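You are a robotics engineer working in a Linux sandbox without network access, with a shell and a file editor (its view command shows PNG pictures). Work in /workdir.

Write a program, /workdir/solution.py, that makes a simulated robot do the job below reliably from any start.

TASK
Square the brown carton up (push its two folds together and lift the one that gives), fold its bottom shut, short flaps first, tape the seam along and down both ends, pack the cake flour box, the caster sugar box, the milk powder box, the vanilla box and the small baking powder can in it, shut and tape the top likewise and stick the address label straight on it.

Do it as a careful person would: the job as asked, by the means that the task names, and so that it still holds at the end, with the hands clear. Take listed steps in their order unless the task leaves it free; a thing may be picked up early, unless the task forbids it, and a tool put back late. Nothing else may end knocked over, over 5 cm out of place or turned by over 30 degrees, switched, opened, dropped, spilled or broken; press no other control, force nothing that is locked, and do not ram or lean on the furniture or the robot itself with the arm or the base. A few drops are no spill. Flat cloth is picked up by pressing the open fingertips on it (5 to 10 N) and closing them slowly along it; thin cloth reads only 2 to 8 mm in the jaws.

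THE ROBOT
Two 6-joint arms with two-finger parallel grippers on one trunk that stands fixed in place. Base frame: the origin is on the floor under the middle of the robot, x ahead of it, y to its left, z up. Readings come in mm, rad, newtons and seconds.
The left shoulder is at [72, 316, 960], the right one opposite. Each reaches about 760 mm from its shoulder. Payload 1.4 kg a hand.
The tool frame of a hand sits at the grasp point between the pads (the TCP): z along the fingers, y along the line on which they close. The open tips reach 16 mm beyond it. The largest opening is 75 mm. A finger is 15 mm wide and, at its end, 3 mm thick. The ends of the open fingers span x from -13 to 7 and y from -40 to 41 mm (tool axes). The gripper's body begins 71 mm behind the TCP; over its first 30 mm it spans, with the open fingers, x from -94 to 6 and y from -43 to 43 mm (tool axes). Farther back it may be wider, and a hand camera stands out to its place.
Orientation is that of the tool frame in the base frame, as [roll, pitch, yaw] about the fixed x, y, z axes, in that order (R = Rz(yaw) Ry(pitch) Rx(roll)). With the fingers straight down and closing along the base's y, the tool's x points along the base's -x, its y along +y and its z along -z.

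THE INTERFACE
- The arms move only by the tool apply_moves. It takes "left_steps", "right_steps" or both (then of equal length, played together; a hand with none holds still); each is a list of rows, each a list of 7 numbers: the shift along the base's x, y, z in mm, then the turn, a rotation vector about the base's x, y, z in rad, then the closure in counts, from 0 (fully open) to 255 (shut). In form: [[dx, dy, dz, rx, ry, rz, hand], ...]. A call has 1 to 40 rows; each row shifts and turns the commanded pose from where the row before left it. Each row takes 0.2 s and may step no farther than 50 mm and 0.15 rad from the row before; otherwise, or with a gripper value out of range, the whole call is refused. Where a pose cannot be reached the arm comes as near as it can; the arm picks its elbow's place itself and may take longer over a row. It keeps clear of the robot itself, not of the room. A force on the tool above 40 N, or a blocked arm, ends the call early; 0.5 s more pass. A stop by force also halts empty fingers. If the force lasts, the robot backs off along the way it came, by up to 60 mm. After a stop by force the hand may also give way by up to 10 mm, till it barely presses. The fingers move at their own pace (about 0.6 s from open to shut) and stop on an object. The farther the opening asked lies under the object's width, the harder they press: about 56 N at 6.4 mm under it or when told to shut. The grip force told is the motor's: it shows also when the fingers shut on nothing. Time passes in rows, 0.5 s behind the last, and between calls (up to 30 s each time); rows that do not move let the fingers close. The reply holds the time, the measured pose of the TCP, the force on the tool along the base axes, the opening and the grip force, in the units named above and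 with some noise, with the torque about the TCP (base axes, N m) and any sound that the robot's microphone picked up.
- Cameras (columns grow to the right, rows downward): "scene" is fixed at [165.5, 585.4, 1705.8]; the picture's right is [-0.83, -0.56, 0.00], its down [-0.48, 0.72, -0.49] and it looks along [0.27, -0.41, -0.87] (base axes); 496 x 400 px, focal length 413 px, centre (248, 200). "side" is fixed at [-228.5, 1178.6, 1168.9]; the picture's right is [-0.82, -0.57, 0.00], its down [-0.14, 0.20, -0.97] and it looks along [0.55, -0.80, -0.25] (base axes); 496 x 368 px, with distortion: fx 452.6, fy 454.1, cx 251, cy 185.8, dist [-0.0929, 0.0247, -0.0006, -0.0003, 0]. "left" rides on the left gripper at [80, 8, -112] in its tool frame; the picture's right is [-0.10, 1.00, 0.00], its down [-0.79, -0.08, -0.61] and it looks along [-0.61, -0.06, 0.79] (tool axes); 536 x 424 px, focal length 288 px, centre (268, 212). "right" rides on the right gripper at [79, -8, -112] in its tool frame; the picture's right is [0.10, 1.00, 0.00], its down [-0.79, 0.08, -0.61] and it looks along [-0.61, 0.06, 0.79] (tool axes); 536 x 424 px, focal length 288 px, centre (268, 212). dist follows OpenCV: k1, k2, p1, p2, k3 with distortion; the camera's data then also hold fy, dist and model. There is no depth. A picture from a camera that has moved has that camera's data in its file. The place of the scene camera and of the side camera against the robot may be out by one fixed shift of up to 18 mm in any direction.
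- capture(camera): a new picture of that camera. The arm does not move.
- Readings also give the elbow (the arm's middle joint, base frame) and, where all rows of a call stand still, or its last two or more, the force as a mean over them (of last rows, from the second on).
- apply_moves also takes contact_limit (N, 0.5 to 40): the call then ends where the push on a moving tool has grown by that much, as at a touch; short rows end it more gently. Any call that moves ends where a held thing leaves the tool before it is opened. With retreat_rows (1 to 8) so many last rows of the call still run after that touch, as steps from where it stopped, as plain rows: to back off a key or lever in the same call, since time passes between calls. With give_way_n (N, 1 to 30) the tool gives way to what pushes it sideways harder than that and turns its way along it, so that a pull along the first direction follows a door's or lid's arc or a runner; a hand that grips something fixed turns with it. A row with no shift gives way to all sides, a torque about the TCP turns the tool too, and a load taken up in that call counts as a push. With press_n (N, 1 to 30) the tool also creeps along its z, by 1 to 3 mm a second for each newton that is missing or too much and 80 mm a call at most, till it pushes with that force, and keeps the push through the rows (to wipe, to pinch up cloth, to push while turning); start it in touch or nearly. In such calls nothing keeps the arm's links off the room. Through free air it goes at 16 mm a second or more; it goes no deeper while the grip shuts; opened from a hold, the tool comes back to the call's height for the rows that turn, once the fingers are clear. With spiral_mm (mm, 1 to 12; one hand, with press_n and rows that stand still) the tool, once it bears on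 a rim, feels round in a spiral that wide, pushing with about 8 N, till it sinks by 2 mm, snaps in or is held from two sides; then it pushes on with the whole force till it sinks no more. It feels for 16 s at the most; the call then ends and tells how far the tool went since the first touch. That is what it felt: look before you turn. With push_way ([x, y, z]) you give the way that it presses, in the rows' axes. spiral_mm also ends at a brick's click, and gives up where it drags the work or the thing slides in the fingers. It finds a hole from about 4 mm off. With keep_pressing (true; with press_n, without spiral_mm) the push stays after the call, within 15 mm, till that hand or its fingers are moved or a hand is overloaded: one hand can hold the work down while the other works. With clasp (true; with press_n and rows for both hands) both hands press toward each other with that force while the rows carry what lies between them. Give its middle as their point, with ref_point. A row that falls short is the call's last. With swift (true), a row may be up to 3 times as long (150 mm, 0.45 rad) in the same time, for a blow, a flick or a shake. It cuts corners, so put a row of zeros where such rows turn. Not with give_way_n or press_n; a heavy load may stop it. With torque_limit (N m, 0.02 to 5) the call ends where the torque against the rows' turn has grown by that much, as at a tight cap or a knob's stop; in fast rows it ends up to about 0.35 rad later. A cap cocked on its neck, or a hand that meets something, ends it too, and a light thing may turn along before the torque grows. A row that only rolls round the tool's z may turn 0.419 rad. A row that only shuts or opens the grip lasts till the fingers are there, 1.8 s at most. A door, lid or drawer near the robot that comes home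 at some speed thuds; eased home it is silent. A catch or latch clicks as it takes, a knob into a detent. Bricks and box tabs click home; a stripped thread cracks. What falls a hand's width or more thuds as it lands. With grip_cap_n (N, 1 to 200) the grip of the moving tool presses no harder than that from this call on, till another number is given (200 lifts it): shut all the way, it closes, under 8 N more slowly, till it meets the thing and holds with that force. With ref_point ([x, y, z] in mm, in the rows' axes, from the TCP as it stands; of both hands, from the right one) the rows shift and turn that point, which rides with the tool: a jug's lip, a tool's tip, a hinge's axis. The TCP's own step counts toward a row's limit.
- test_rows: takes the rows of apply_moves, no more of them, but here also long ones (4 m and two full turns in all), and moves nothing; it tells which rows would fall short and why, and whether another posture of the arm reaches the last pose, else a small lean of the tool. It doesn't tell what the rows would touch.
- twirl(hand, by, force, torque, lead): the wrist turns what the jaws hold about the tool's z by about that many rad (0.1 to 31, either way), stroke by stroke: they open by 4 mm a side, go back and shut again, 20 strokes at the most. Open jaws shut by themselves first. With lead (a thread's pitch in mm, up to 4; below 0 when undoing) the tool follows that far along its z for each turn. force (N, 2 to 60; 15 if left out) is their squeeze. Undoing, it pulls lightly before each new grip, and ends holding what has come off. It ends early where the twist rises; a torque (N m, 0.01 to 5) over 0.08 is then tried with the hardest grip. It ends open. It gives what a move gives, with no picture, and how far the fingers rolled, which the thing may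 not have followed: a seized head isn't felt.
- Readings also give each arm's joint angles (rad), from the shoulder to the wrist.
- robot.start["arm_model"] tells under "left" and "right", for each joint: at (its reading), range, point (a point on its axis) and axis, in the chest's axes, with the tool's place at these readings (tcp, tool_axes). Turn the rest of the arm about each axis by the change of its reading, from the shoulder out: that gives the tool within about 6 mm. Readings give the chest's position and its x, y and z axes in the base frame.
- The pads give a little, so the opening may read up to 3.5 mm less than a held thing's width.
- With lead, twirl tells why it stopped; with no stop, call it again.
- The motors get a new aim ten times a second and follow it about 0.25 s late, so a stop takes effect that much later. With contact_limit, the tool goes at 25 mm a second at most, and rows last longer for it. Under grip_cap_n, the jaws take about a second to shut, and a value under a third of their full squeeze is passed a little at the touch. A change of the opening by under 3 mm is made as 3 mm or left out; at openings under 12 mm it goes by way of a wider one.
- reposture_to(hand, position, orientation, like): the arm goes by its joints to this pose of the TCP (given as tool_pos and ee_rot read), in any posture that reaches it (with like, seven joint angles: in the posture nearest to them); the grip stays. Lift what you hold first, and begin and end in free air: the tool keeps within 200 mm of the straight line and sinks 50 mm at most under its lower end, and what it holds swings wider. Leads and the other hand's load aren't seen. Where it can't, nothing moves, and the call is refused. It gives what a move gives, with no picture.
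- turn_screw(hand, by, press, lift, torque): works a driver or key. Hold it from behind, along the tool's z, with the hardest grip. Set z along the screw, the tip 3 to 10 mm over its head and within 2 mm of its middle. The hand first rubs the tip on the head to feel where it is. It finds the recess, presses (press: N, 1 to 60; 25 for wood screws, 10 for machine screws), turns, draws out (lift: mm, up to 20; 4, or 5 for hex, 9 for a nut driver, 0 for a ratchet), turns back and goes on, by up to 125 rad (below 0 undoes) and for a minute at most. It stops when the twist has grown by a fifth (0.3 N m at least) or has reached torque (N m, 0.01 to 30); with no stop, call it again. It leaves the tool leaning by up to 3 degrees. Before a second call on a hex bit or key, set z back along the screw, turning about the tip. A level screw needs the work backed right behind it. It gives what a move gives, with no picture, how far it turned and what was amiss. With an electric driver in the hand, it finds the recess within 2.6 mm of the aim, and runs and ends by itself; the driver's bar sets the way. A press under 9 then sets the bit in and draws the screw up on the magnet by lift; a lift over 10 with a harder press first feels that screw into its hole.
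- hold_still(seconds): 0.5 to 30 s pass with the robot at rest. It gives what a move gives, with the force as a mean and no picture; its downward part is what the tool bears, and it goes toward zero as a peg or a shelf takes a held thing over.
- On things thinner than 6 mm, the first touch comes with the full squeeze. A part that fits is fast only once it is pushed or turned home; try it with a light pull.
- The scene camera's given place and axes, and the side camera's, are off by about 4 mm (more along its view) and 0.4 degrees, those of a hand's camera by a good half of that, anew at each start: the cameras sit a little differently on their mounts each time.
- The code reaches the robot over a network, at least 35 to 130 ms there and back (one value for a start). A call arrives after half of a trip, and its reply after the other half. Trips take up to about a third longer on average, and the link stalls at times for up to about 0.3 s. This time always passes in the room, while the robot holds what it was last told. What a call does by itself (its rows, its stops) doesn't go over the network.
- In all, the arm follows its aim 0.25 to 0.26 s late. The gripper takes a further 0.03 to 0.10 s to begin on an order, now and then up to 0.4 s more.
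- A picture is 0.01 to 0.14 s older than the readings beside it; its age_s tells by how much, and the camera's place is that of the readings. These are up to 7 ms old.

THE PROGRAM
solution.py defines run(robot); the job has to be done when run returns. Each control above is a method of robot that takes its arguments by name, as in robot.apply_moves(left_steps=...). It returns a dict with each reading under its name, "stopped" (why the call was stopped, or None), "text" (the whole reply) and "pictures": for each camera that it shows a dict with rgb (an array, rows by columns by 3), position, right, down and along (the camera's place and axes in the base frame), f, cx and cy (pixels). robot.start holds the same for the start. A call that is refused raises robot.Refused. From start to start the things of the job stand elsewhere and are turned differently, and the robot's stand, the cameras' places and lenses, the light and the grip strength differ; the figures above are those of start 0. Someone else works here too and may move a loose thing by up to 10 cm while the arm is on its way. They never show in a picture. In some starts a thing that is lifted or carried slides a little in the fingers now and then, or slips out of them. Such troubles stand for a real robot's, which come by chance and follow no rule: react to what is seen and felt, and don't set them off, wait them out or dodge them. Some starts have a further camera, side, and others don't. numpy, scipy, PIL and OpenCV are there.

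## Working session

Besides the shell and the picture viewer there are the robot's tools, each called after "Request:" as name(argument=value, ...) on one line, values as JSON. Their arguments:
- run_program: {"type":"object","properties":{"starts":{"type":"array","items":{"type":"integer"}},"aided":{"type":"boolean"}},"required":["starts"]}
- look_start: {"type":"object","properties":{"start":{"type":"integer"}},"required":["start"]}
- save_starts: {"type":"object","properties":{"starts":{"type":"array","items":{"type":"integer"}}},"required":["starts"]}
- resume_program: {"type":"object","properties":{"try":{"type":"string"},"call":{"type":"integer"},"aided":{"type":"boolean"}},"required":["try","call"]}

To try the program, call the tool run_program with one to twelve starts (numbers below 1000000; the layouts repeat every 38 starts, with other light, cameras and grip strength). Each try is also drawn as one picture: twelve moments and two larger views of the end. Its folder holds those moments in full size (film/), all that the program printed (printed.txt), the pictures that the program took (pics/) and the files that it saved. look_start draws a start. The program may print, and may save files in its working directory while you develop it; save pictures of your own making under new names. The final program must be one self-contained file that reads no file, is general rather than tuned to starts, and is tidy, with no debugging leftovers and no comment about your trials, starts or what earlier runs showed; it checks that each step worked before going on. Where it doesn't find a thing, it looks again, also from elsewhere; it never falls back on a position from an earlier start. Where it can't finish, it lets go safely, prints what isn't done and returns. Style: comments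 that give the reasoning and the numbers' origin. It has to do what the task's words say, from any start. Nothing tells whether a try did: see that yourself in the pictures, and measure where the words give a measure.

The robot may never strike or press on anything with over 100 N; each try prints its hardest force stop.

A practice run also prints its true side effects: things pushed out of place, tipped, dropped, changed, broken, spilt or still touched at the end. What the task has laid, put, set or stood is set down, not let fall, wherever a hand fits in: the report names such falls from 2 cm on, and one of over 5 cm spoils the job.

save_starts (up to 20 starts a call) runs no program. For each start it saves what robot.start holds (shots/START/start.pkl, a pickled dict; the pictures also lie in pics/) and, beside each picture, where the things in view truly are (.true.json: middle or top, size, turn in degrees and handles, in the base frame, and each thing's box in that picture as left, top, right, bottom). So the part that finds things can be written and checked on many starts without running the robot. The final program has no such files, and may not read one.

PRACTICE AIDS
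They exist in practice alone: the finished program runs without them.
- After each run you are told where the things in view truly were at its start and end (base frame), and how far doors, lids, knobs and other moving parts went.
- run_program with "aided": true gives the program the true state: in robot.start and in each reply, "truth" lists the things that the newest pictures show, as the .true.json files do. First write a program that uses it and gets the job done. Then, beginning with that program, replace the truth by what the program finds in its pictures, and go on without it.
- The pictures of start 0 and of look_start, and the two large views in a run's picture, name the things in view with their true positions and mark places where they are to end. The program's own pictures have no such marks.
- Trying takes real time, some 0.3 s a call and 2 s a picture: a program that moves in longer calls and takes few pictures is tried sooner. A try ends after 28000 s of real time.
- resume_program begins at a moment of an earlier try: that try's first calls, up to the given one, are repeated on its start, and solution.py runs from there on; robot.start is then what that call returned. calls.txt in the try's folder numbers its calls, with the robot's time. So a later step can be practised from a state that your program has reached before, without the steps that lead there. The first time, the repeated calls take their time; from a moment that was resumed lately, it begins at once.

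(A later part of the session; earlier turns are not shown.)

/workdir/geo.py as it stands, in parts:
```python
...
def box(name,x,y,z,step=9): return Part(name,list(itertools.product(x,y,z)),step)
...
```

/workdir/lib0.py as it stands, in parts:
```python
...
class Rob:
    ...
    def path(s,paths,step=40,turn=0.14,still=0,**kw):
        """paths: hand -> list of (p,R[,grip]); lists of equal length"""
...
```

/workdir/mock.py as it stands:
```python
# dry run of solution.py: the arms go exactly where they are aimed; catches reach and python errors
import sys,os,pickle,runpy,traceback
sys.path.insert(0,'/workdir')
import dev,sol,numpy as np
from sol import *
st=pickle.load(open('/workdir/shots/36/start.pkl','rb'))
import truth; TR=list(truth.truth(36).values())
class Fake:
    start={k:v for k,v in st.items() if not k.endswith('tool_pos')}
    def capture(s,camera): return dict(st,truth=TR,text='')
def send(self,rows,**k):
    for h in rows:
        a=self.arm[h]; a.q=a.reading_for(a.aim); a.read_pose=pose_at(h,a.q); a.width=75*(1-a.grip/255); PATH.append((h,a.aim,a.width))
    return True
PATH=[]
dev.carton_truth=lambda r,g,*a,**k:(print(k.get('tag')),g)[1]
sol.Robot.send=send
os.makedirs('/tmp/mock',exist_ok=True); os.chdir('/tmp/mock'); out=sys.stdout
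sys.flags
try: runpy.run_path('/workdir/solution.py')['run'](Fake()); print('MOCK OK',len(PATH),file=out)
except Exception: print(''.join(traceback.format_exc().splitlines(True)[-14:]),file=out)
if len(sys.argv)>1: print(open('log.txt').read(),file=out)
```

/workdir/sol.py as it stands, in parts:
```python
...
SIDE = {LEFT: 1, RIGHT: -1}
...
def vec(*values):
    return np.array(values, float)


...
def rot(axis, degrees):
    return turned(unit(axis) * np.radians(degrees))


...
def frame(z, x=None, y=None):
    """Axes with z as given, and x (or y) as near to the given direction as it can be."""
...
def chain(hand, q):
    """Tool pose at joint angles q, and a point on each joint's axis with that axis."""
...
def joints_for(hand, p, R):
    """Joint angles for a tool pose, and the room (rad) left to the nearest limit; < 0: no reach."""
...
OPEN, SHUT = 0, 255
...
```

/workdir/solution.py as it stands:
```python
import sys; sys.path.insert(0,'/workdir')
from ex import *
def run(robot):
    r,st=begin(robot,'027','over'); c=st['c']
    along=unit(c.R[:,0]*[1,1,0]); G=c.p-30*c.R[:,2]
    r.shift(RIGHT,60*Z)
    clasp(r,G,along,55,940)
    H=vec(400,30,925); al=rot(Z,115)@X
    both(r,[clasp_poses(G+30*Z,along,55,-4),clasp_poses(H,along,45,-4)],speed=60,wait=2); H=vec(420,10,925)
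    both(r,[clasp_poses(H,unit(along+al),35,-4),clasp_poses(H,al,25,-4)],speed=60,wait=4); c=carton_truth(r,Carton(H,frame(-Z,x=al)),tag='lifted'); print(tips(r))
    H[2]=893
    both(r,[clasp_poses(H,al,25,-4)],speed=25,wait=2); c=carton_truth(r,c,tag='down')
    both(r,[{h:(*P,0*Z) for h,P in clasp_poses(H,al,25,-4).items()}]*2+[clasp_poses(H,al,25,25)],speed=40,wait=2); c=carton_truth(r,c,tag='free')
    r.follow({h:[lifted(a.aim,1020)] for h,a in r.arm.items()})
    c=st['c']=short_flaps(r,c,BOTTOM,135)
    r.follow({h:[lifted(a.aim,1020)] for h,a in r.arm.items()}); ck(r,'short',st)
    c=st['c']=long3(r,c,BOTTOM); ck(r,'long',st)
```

View /workdir/v/a.png

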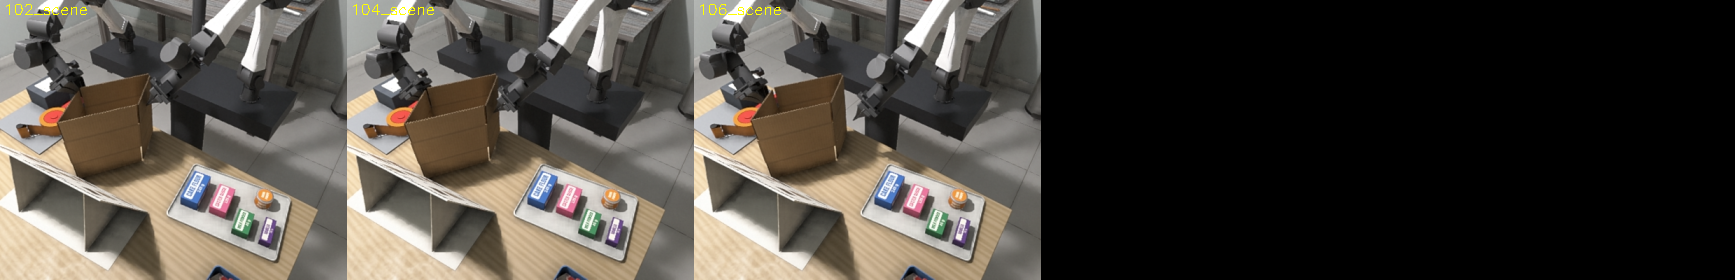

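```bash
cd /workdir
cat > /tmp/t.py <<'E'
import sys; sys.path.insert(0,'/workdir')
from ex import *
import geo
def pinch(h,p,along,lean,tilt,bulk=1):
    # flap plane contains along; tilt 0: flap stands up, 90: flap points to robot
    s=SIDE[h]; way=rot(along,-tilt)@Z; a=np.radians(lean)
    z=-way*np.cos(a)-s*along*np.sin(a); x=bulk*(s*along*np.cos(a)-way*np.sin(a))
    return p,frame(z,x=x)
def ok(h,P):
    q,m=joints_for(h,*P); p,R,pts,_=chain(h,q)
    S=[(pts[3],45),(pts[4],40),(p+R@vec(-44,0,-110),35),(p+R@vec(85,0,-122),25),(p+R@vec(-85,0,-70),30)]
    d=min(np.linalg.norm(np.maximum(0,np.abs(s-vec(34,0,830))-vec(134,420,33)))-r for s,r in S)
    return min(m,d/100)
print(rot(Y,-90)@Z)
for az in (90,115):
  along=rot(Z,az)@X
  for t0 in (90,75,60):
    print('az',az,'tilt',t0)
    for x in (250,290,330,370):
        row=[]
        for y in (-60,0,60,120):
            best=max((round(min(ok(h,pinch(h,vec(x,y,893)+SIDE[h]*o*along,along,lean,t0,b)),ok(h,pinch(h,vec(420,10,990)+75*rot(Z,25)@X+SIDE[h]*o*(rot(Z,115)@X),rot(Z,115)@X,lean,0,b))),2),h[0],lean,o,b) for h in SIDE for lean in (30,40,50,60,70) for o in (-40,0,40) for b in (1,-1))
            row.append('%5.2f %s %d %3d %2d'%best)
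        print(x,' | '.join(row))
E
python3 /tmp/t.py
```

```text
[-1.  0.  0.]
az 90 tilt 90
250 -0.15 l 40 -40  1 | -0.22 l 30 -40  1 | -0.25 r 70 -40 -1 | -0.19 r 70 -40 -1
290 -0.15 l 40 -40  1 | -0.20 l 30 -40  1 | -0.19 r 70 -40 -1 | -0.19 r 70 -40 -1
330 -0.15 l 60 -40  1 | -0.16 l 30 -40  1 | -0.19 r 70 -40 -1 | -0.19 r 70 -40 -1
370 -0.06 l 50 -40  1 | -0.15 l 30 -40  1 | -0.19 r 70 -40 -1 | -0.19 r 70 -40 -1
az 90 tilt 75
250  0.25 l 30  40  1 |  0.23 l 40 -40  1 |  0.09 l 30   0  1 | -0.08 l 30 -40  1
290  0.26 l 40   0  1 |  0.22 l 40 -40  1 |  0.12 l 30   0  1 | -0.08 l 30 -40  1
330  0.33 l 30  40  1 |  0.24 l 40 -40  1 |  0.12 l 30   0  1 | -0.08 l 30 -40  1
370  0.36 l 30  40  1 |  0.27 l 40 -40  1 |  0.16 l 30   0  1 | -0.00 l 30   0  1
az 90 tilt 60
250  0.47 l 50 -40  1 |  0.31 l 50 -40  1 |  0.20 l 40 -40  1 | -0.02 l 40 -40  1
290  0.54 l 40   0  1 |  0.37 l 50 -40  1 |  0.24 l 40 -40  1 |  0.04 l 40 -40  1
330  0.62 l 50 -40  1 |  0.44 l 50 -40  1 |  0.29 l 40 -40  1 |  0.13 l 40 -40  1
370  0.66 l 50 -40  1 |  0.54 l 50 -40  1 |  0.36 l 50 -40  1 |  0.24 l 70 -40  1
az 115 tilt 90
250 -0.15 l 70 -40  1 | -0.15 l 40 -40  1 | -0.18 l 30 -40  1 | -0.19 r 70 -40 -1
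290 -0.15 l 70 -40  1 | -0.15 l 50 -40  1 | -0.15 l 30 -40  1 | -0.19 r 70 -40 -1
330 -0.15 l 70 -40  1 | -0.15 l 50 -40  1 | -0.15 l 30 -40  1 | -0.19 r 70 -40 -1
370 -0.01 l 70 -40  1 | -0.09 l 30 -40  1 | -0.11 l 30 -40  1 | -0.19 r 70 -40 -1
az 115 tilt 75
250  0.21 l 30  40  1 |  0.21 l 30  40  1 |  0.21 l 30  40  1 |  0.19 l 30   0  1
290  0.29 l 40 -40  1 |  0.29 l 40 -40  1 |  0.29 l 40 -40  1 |  0.21 l 40 -40  1
330  0.32 l 30  40  1 |  0.32 l 30  40  1 |  0.31 l 30  40  1 |  0.19 l 40 -40  1
370  0.41 l 50 -40  1 |  0.38 l 40   0  1 |  0.36 l 30  40  1 |  0.21 l 40 -40  1
az 115 tilt 60
250  0.37 l 30  40  1 |  0.37 l 30  40  1 |  0.37 l 30  40  1 |  0.24 l 40 -40  1
290  0.50 l 50 -40  1 |  0.50 l 50 -40  1 |  0.37 l 30  40  1 |  0.27 l 40 -40  1
330  0.64 l 50 -40  1 |  0.64 l 50 -40  1 |  0.41 l 50 -40  1 |  0.29 l 40 -40  1
370  0.72 l 50   0  1 |  0.66 l 50 -40  1 |  0.50 l 50 -40  1 |  0.31 l 50 -40  1
```

```bash
cd /workdir && ls && wc -l src/*.py dev.py ex.py geo.py mock.py
```

```text
__pycache__
ba.py
ba_008_start3.pkl
ba_008_start36.pkl
big3.pkl
big36.pkl
boxfit.py
build.py
crop.py
dev.py
ex.py
g.py
geo.py
gshape.py
kfit.py
kin.py
lagf.py
lib0.py
mock.py
montage.py
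mv.py
pics
rect.py
runs
shots
sid.py
sid2.pkl
sid2.py
sol.py
solution.py
src
start0
t1.py
t2.py
t3.py
t4.py
t5.py
t6.py
t7.py
t7b.py
t8.py
t9.py
t_cal.py
truth.py
v
  151 src/a_base.py
  219 src/b_robot.py
  176 src/c_calib.py
   38 src/d_carton.py
   87 dev.py
  169 ex.py
   66 geo.py
   22 mock.py
  928 total
```

```bash
cd /workdir && cat src/a_base.py src/b_robot.py
```

```text
import cv2
import numpy as np
from scipy.optimize import least_squares
from scipy.spatial.transform import Rotation

# ----------------------------------------------------------------------------------------------
# Geometry. Lengths in mm; a pose is (point, rotation matrix) in the base frame.
# ----------------------------------------------------------------------------------------------
X, Y, Z = np.eye(3)
LEFT, RIGHT = "left", "right"
SIDE = {LEFT: 1, RIGHT: -1}


class Trouble(Exception):
    """A step could not be brought about; the message says which."""


def vec(*values):
    return np.array(values, float)


def unit(v):
    return np.asarray(v, float) / np.linalg.norm(v)


def turned(rotvec):
    return cv2.Rodrigues(np.asarray(rotvec, float))[0]


def rot(axis, degrees):
    return turned(unit(axis) * np.radians(degrees))


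def rotvec(R):
    return Rotation.from_matrix(R).as_rotvec()


def cross(a, b):
    return vec(a[1] * b[2] - a[2] * b[1], a[2] * b[0] - a[0] * b[2], a[0] * b[1] - a[1] * b[0])


def frame(z, x=None, y=None):
    """Axes with z as given, and x (or y) as near to the given direction as it can be."""
    z = unit(z)
    if y is None:
        y = cross(z, x)
    x = unit(cross(y, z))
    return np.column_stack([x, cross(z, x), z])


# ----------------------------------------------------------------------------------------------
# The arms. robot.start["arm_model"], turned back to all joints at zero, gives these figures.
# ----------------------------------------------------------------------------------------------
JOINT_RANGE = np.array([[-2.583, 3.019], [-1.536, 2.059], [0.035, 3.054],
                        [-1.536, 1.536], [0.035, 3.107], [-2.059, 2.059]])
UPPER_ARM, FOREARM, FOREARM_KINK, WRIST_LINK = 264.0, np.hypot(245, 60), np.arctan2(60, 245), 74.0
WRIST_TO_TCP = vec(44, 0, 166.3)


def chain(hand, q):
    """Tool pose at joint angles q, and a point on each joint's axis with that axis."""
    s = SIDE[hand]
    out, across = vec(np.cos(q[0]), -s * np.sin(q[0]), 0), vec(s * np.sin(q[0]), np.cos(q[0]), 0)

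    def leaning(angle):
        return out * np.sin(angle) + Z * np.cos(angle)

    foot = vec(60, 300 * s, 960)
    shoulder = foot + 20 * out
    elbow = shoulder + UPPER_ARM * leaning(q[1])
    knuckle = elbow + FOREARM * leaning(q[1] + q[2] - FOREARM_KINK)
    link, normal = leaning(q[1] + q[2] + q[3]), leaning(q[1] + q[2] + q[3] + np.pi / 2)
    wrist = knuckle + WRIST_LINK * link
    z = link * np.sin(q[4]) - s * across * np.cos(q[4])
    x = normal * np.cos(q[5]) - s * cross(z, normal) * np.sin(q[5])
    R = np.column_stack([x, cross(z, x), z])
    points = np.array([foot, shoulder, elbow, knuckle, wrist, wrist])
    axes = np.array([-s * Z, across, across, across, -s * normal, -s * z])
    return wrist + R @ WRIST_TO_TCP, R, points, axes


def pose_at(hand, q):
    return chain(hand, q)[:2]


def joints_for(hand, p, R):
    """Joint angles for a tool pose, and the room (rad) left to the nearest limit; < 0: no reach."""
    s = SIDE[hand]
    wrist = p - R @ WRIST_TO_TCP - vec(60, 300 * s, 960)
    azimuth = np.arctan2(wrist[1], wrist[0])
    out = vec(np.cos(azimuth), np.sin(azimuth), 0)
    z = R[:, 2]
    pitch = np.arctan2(z @ out, z[2])
    if pitch < -1:
        pitch += 2 * np.pi
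    normal = out * np.cos(pitch) - Z * np.sin(pitch)
    r, h = wrist @ out - 20 - WRIST_LINK * np.sin(pitch), wrist[2] - WRIST_LINK * np.cos(pitch)
    span = np.hypot(r, h)
    bend = np.arccos(np.clip((span ** 2 - UPPER_ARM ** 2 - FOREARM ** 2) / (2 * UPPER_ARM * FOREARM), -1, 1))
    q2 = np.arctan2(r, h) - np.arctan2(FOREARM * np.sin(bend), UPPER_ARM + FOREARM * np.cos(bend))
    q3 = bend + FOREARM_KINK
    q = vec(-s * azimuth, q2, q3, pitch - q2 - q3, np.arccos(np.clip(-s * (z @ cross(Z, out)), -1, 1)),
            -s * np.arctan2(-(R[:, 1] @ normal), R[:, 0] @ normal))
    # The last 8 mm before the arm is stretched straight count as out of reach.
    room = min((q - JOINT_RANGE[:, 0]).min(), (JOINT_RANGE[:, 1] - q).min(), (UPPER_ARM + FOREARM - 8 - span) / 100)
    return q, room


def torques(hand, q, force, at):
    """Joint torques (N m) from a force (N) at a point given in tool axes."""
    p, R, points, axes = chain(hand, q)
    return np.einsum("ij,ij->i", np.cross((p + R @ at - points) / 1000, force), axes)


def own_weight(hand, q):
    """Joint torques (N m) from the links' weight; the masses (kg) are those usual for such an arm."""
    p, R, points, axes = chain(hand, q)
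    links = [(1.24, (points[1] + points[2]) / 2), (0.85, (points[2] + points[3]) / 2),
             (0.46, 0.2 * points[3] + 0.8 * points[4]), (0.35, points[4] + 35 * R[:, 2]),
             (0.70, p + R @ vec(-40, 0, -85))]
    total = np.zeros(6)
    for k, (mass, centre) in enumerate(links):
        lever = (centre - points[:k + 2]) / 1000
        total[:k + 2] += 9.81 * mass * (lever[:, 0] * axes[:k + 2, 1] - lever[:, 1] * axes[:k + 2, 0])
    return total


class View:
    """A picture with the pose of its camera (axes: right, down, along)."""

    def __init__(self, picture):
        self.rgb = np.ascontiguousarray(picture["rgb"])
        self.p = vec(*picture["position"])
        self.R = Rotation.from_matrix(np.array([picture["right"], picture["down"], picture["along"]]).T).as_matrix()
        self.f = picture["f"]
        # Pixel centres lie at whole numbers here, half a pixel off the camera's own count.
        self.centre = vec(picture["cx"], picture["cy"]) - 0.5
        self.free = np.ones(self.rgb.shape[:2], bool)
        self.hand = None

    def project(self, points):
        local = (np.asarray(points) - self.p) @ self.R
        return self.centre + self.f * local[..., :2] / np.maximum(local[..., 2:], 1.0)

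    def rays(self, pixels):
        flat = (np.asarray(pixels, float) - self.centre) / self.f
        return np.concatenate([flat, np.ones(flat.shape[:-1] + (1,))], -1) @ self.R.T

    def on_level(self, pixels, z):
        rays = self.rays(pixels)
        return self.p + rays * ((z - self.p[2]) / np.minimum(rays[..., 2:], -1e-3))
# ----------------------------------------------------------------------------------------------
# Moving the soft arms to true poses.
# ----------------------------------------------------------------------------------------------
# A joint comes to rest this far behind its command (measured on free moves, rad).
FRICTION_LAG = np.radians([0.35, 0.75, 0.9, 0.85, 0.8, 0.65])
# Motor torque for each radian of lag (N m), from the lag under known loads.
STIFFNESS = vec(80, 80, 80, 20, 10, 10)
# Give of the gears between a motor and its link (rad for each N m), from bundle-adjusted pictures.
GEAR_GIVE = np.radians([0.04, 0.04, 0.04, 0.35, 0.8, 0.5])
OPEN, SHUT = 0, 255


def jaws(width):
    """The closure in counts for an opening in mm."""
    return int(round(255 * (1 - np.clip(width, 0, 75) / 75)))


class Arm:
    """What is known of one arm: how its true joints differ from the read ones, and its command."""

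    def __init__(self, hand, reading):
        self.hand = hand
        self.offset = np.zeros(6)    # true minus read joint angles, found from pictures
        self.give = GEAR_GIVE.copy()
        self.mount = np.zeros(6)     # error of the camera's stated place (mm) and turn (rad), tool axes
        self.bias = np.zeros(6)      # lag that friction and load don't explain, learnt while moving
        self.way = np.zeros(6)       # the direction in which each joint moved last
        self.load = (0.0, np.zeros(3))    # weight (N) in the hand and its centre in tool axes
        self.push = np.zeros(3)      # force (N) that it is to exert
        self.touch = vec(-3, 0, 16)  # the point, in tool axes, with which it does so
        self.grip = jaws(reading[hand + "_grip_width"])
        self.read(reading)
        self.command = self.read_pose
        self.aim = self.pose()

    def read(self, reading):
        h = self.hand
        self.read_pose = (vec(*reading[h + "_tool_pos"]), Rotation.from_euler("xyz", reading[h + "_ee_rot"]).as_matrix())
        self.q = joints_for(h, *self.read_pose)[0]
        self.force = vec(*reading.get(h + "_mean force", reading[h + "_contact_force"]))
        self.twist = vec(*reading[h + "_torque"])
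        self.width = reading[h + "_grip_width"]

    def load_torque(self, q):
        return torques(self.hand, q, -self.load[0] * Z, self.load[1]) - torques(self.hand, q, self.push, self.touch)

    def true_minus_read(self, q):
        return self.offset + self.give * (own_weight(self.hand, q) + self.load_torque(q))

    def pose(self):
        """The true pose of the tool."""
        return pose_at(self.hand, self.q + self.true_minus_read(self.q))

    def point(self, in_tool):
        p, R = self.pose()
        return p + R @ in_tool

    def reading_for(self, pose):
        """The joint readings at which the tool truly has this pose."""
        q = joints_for(self.hand, *pose)[0]
        return q - self.true_minus_read(q)

    def room(self, pose):
        return joints_for(self.hand, *pose_at(self.hand, self.reading_for(pose)))[1]

    def command_for(self, q):
        return q + self.bias + self.way * FRICTION_LAG - self.load_torque(q) / STIFFNESS

    def row_to(self, command):
        (p0, R0), (p1, R1) = self.command, command
        self.command = command
        return [*map(float, p1 - p0), *map(float, rotvec(R1 @ R0.T)), self.grip]


def between(a, b, t):
    return a[0] + (b[0] - a[0]) * t, turned(rotvec(b[1] @ a[1].T) * t) @ a[1]


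def distance(a, b):
    return max(np.linalg.norm(a[0] - b[0]), 250 * np.linalg.norm(rotvec(a[1] @ b[1].T)))


class Robot:
    """Both arms, moved along true poses."""

    def __init__(self, link):
        self.link = link
        self.arm = {hand: Arm(hand, link.start) for hand in SIDE}
        self.reading = link.start

    def send(self, rows, **options):
        """Play rows for one hand or both; False if a force stopped them."""
        count = len(next(iter(rows.values())))
        for first in range(0, count, 40):
            steps = {hand + "_steps": r[first:first + 40] for hand, r in rows.items()}
            self.reading = self.link.apply_moves(**steps, **options)
            for arm in self.arm.values():
                arm.read(self.reading)
            if self.reading["stopped"]:
                for hand in rows:
                    arm = self.arm[hand]
                    arm.command, arm.aim = arm.read_pose, arm.pose()
                return False
        return True

    def follow(self, paths, speed=150.0, wait=0, **options):
        """Lead the hands through their lists of poses (of equal length) in straight lines.

        A pose may have a third item: the force that the hand is to exert there. speed is in mm/s;
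        a radian of turn counts as 250 mm. wait rows stand still at the end.
        """
        poses = {hand: [] for hand in paths}
        last = {hand: (*self.arm[hand].aim, self.arm[hand].push) for hand in paths}
        for step in zip(*paths.values()):
            far = max(distance(pose, last[hand]) for hand, pose in zip(paths, step))
            count = max(1, int(np.ceil(far / min(0.2 * speed, 32.0) - 0.1)))
            for hand, pose in zip(paths, step):
                before, push = last[hand][2], pose[2] if len(pose) > 2 else last[hand][2]
                poses[hand] += [(*between(last[hand], pose, t), before + (push - before) * t)
                                for t in np.arange(1, count + 1) / count]
                last[hand] = (*pose[:2], push)
        for hand in paths:
            for pose in poses[hand]:
                if self.arm[hand].room(pose[:2]) < -0.03:
                    raise Trouble(f"the {hand} arm cannot reach {np.round(pose[0])}")
        commands = {}
        for hand in paths:
            arm = self.arm[hand]
            turning_point = arm.reading_for(arm.aim)
            commands[hand] = []
            for p, R, push in poses[hand] + poses[hand][-1:] * wait:
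                arm.aim, arm.push = (p, R), push
                q = arm.reading_for(arm.aim)
                # The allowance for friction swings over as a joint turns back, within 0.4 degrees.
                arm.way = np.clip(arm.way + (q - turning_point) / 0.0035, -1, 1)
                turning_point = q
                commands[hand].append(pose_at(hand, np.clip(arm.command_for(q), *(JOINT_RANGE + [0.01, -0.01]).T)))
        return self.play(commands, **options)

    def play(self, commands, **options):
        """Send commanded poses as rows, splitting steps over the limits of 50 mm and 0.15 rad."""
        rows = {hand: [] for hand in commands}
        for step in zip(*commands.values()):
            starts = [self.arm[hand].command for hand in commands]
            parts = int(max(max(np.linalg.norm(b[0] - a[0]) / 49, np.linalg.norm(rotvec(b[1] @ a[1].T)) / 0.148)
                            for a, b in zip(starts, step))) + 1
            for hand, a, b in zip(commands, starts, step):
                rows[hand] += [self.arm[hand].row_to(between(a, b, (k + 1) / parts)) for k in range(parts)]
        return self.send(rows, **options)

    def line(self, hand, p=None, R=None, push=None, **options):
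        arm = self.arm[hand]
        pose = [now if new is None else new for new, now in zip((p, R, push), (*arm.aim, arm.push))]
        return self.follow({hand: [pose]}, **options)

    def shift(self, hand, by, **options):
        return self.line(hand, self.arm[hand].aim[0] + by, **options)

    def arc(self, hand, pose, start=None, count=6):
        """Poses on the way that turns all joints evenly, which stays within their ranges."""
        q0, q1 = (joints_for(hand, *end[:2])[0] for end in (start or self.arm[hand].aim, pose))
        return [pose_at(hand, q0 + (q1 - q0) * k / count) for k in range(1, count)] + [pose]

    def swing(self, goals, **options):
        return self.follow({hand: self.arc(hand, pose) for hand, pose in goals.items()}, **options)

    def settle(self, *hands, within=1.5, tries=3):
        """In free air: nudge the joints that friction has left off their aim."""
        for _ in range(tries):
            commands = {}
            for hand in hands:
                arm = self.arm[hand]
                p, R = arm.pose()
                if max(np.linalg.norm(p - arm.aim[0]), 120 * np.linalg.norm(rotvec(R @ arm.aim[1].T))) < within:
                    continue
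                q = arm.reading_for(arm.aim)
                error = q - arm.q
                off = np.abs(error) > np.radians([0.1, 0.12, 0.12, 0.25, 0.25, 0.4])
                onward = off & (error * arm.way > 0)
                arm.bias = np.clip(arm.bias + np.where(onward, 0.9 * error, 0.4 * error * off), -0.06, 0.06)
                arm.way = np.where(off & ~onward, 0.8 * np.sign(error), arm.way)
                commands[hand] = [pose_at(hand, arm.command_for(q))] * 2
            if not commands:
                return
            self.play(commands)

    def grip(self, closures, wait=2, **options):
        for hand, closure in closures.items():
            self.arm[hand].grip = closure
        return self.play({hand: [self.arm[hand].command] * wait for hand in closures}, **options)

    def look(self, hand):
        """A picture from a hand's camera, placed by the arm's true pose."""
        arm = self.arm[hand]
        view = View(self.link.capture(camera=hand)["pictures"][hand])
        p, R = arm.read_pose
        view.hand, view.q, view.torque = hand, arm.q, own_weight(hand, arm.q) + arm.load_torque(arm.q)
        view.on_tool = R.T @ (view.p - p), R.T @ view.R
        view.free = clear_of_fingers(view.rgb.shape[:2], arm.width)
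        place(view, arm)
        return view


def place(view, arm, play=0.0):
    """Set a hand picture's pose from its joint readings; play is an extra turn of each joint."""
    p, R = pose_at(view.hand, view.q + arm.offset + arm.give * view.torque + play)
    view.p = p + R @ (view.on_tool[0] + arm.mount[:3])
    view.R = R @ turned(arm.mount[3:]) @ view.on_tool[1]


def clear_of_fingers(shape, width):
    """Where a hand's picture is not hidden by its own gripper (outlines read off such pictures)."""
    hidden = np.zeros(shape, np.uint8)
    hidden[295:] = 1
    inward = 2.0 * (75 - width) / 2
    for side in (-1, 1):
        outline = [(76 - inward, 156), (58 - inward, 172), (58 - 1.3 * inward, 300), (250 - 2.2 * inward, 300)]
        cv2.fillConvexPoly(hidden, np.int32([(268 + side * u, v) for u, v in outline]), 1)
    return hidden == 0
```

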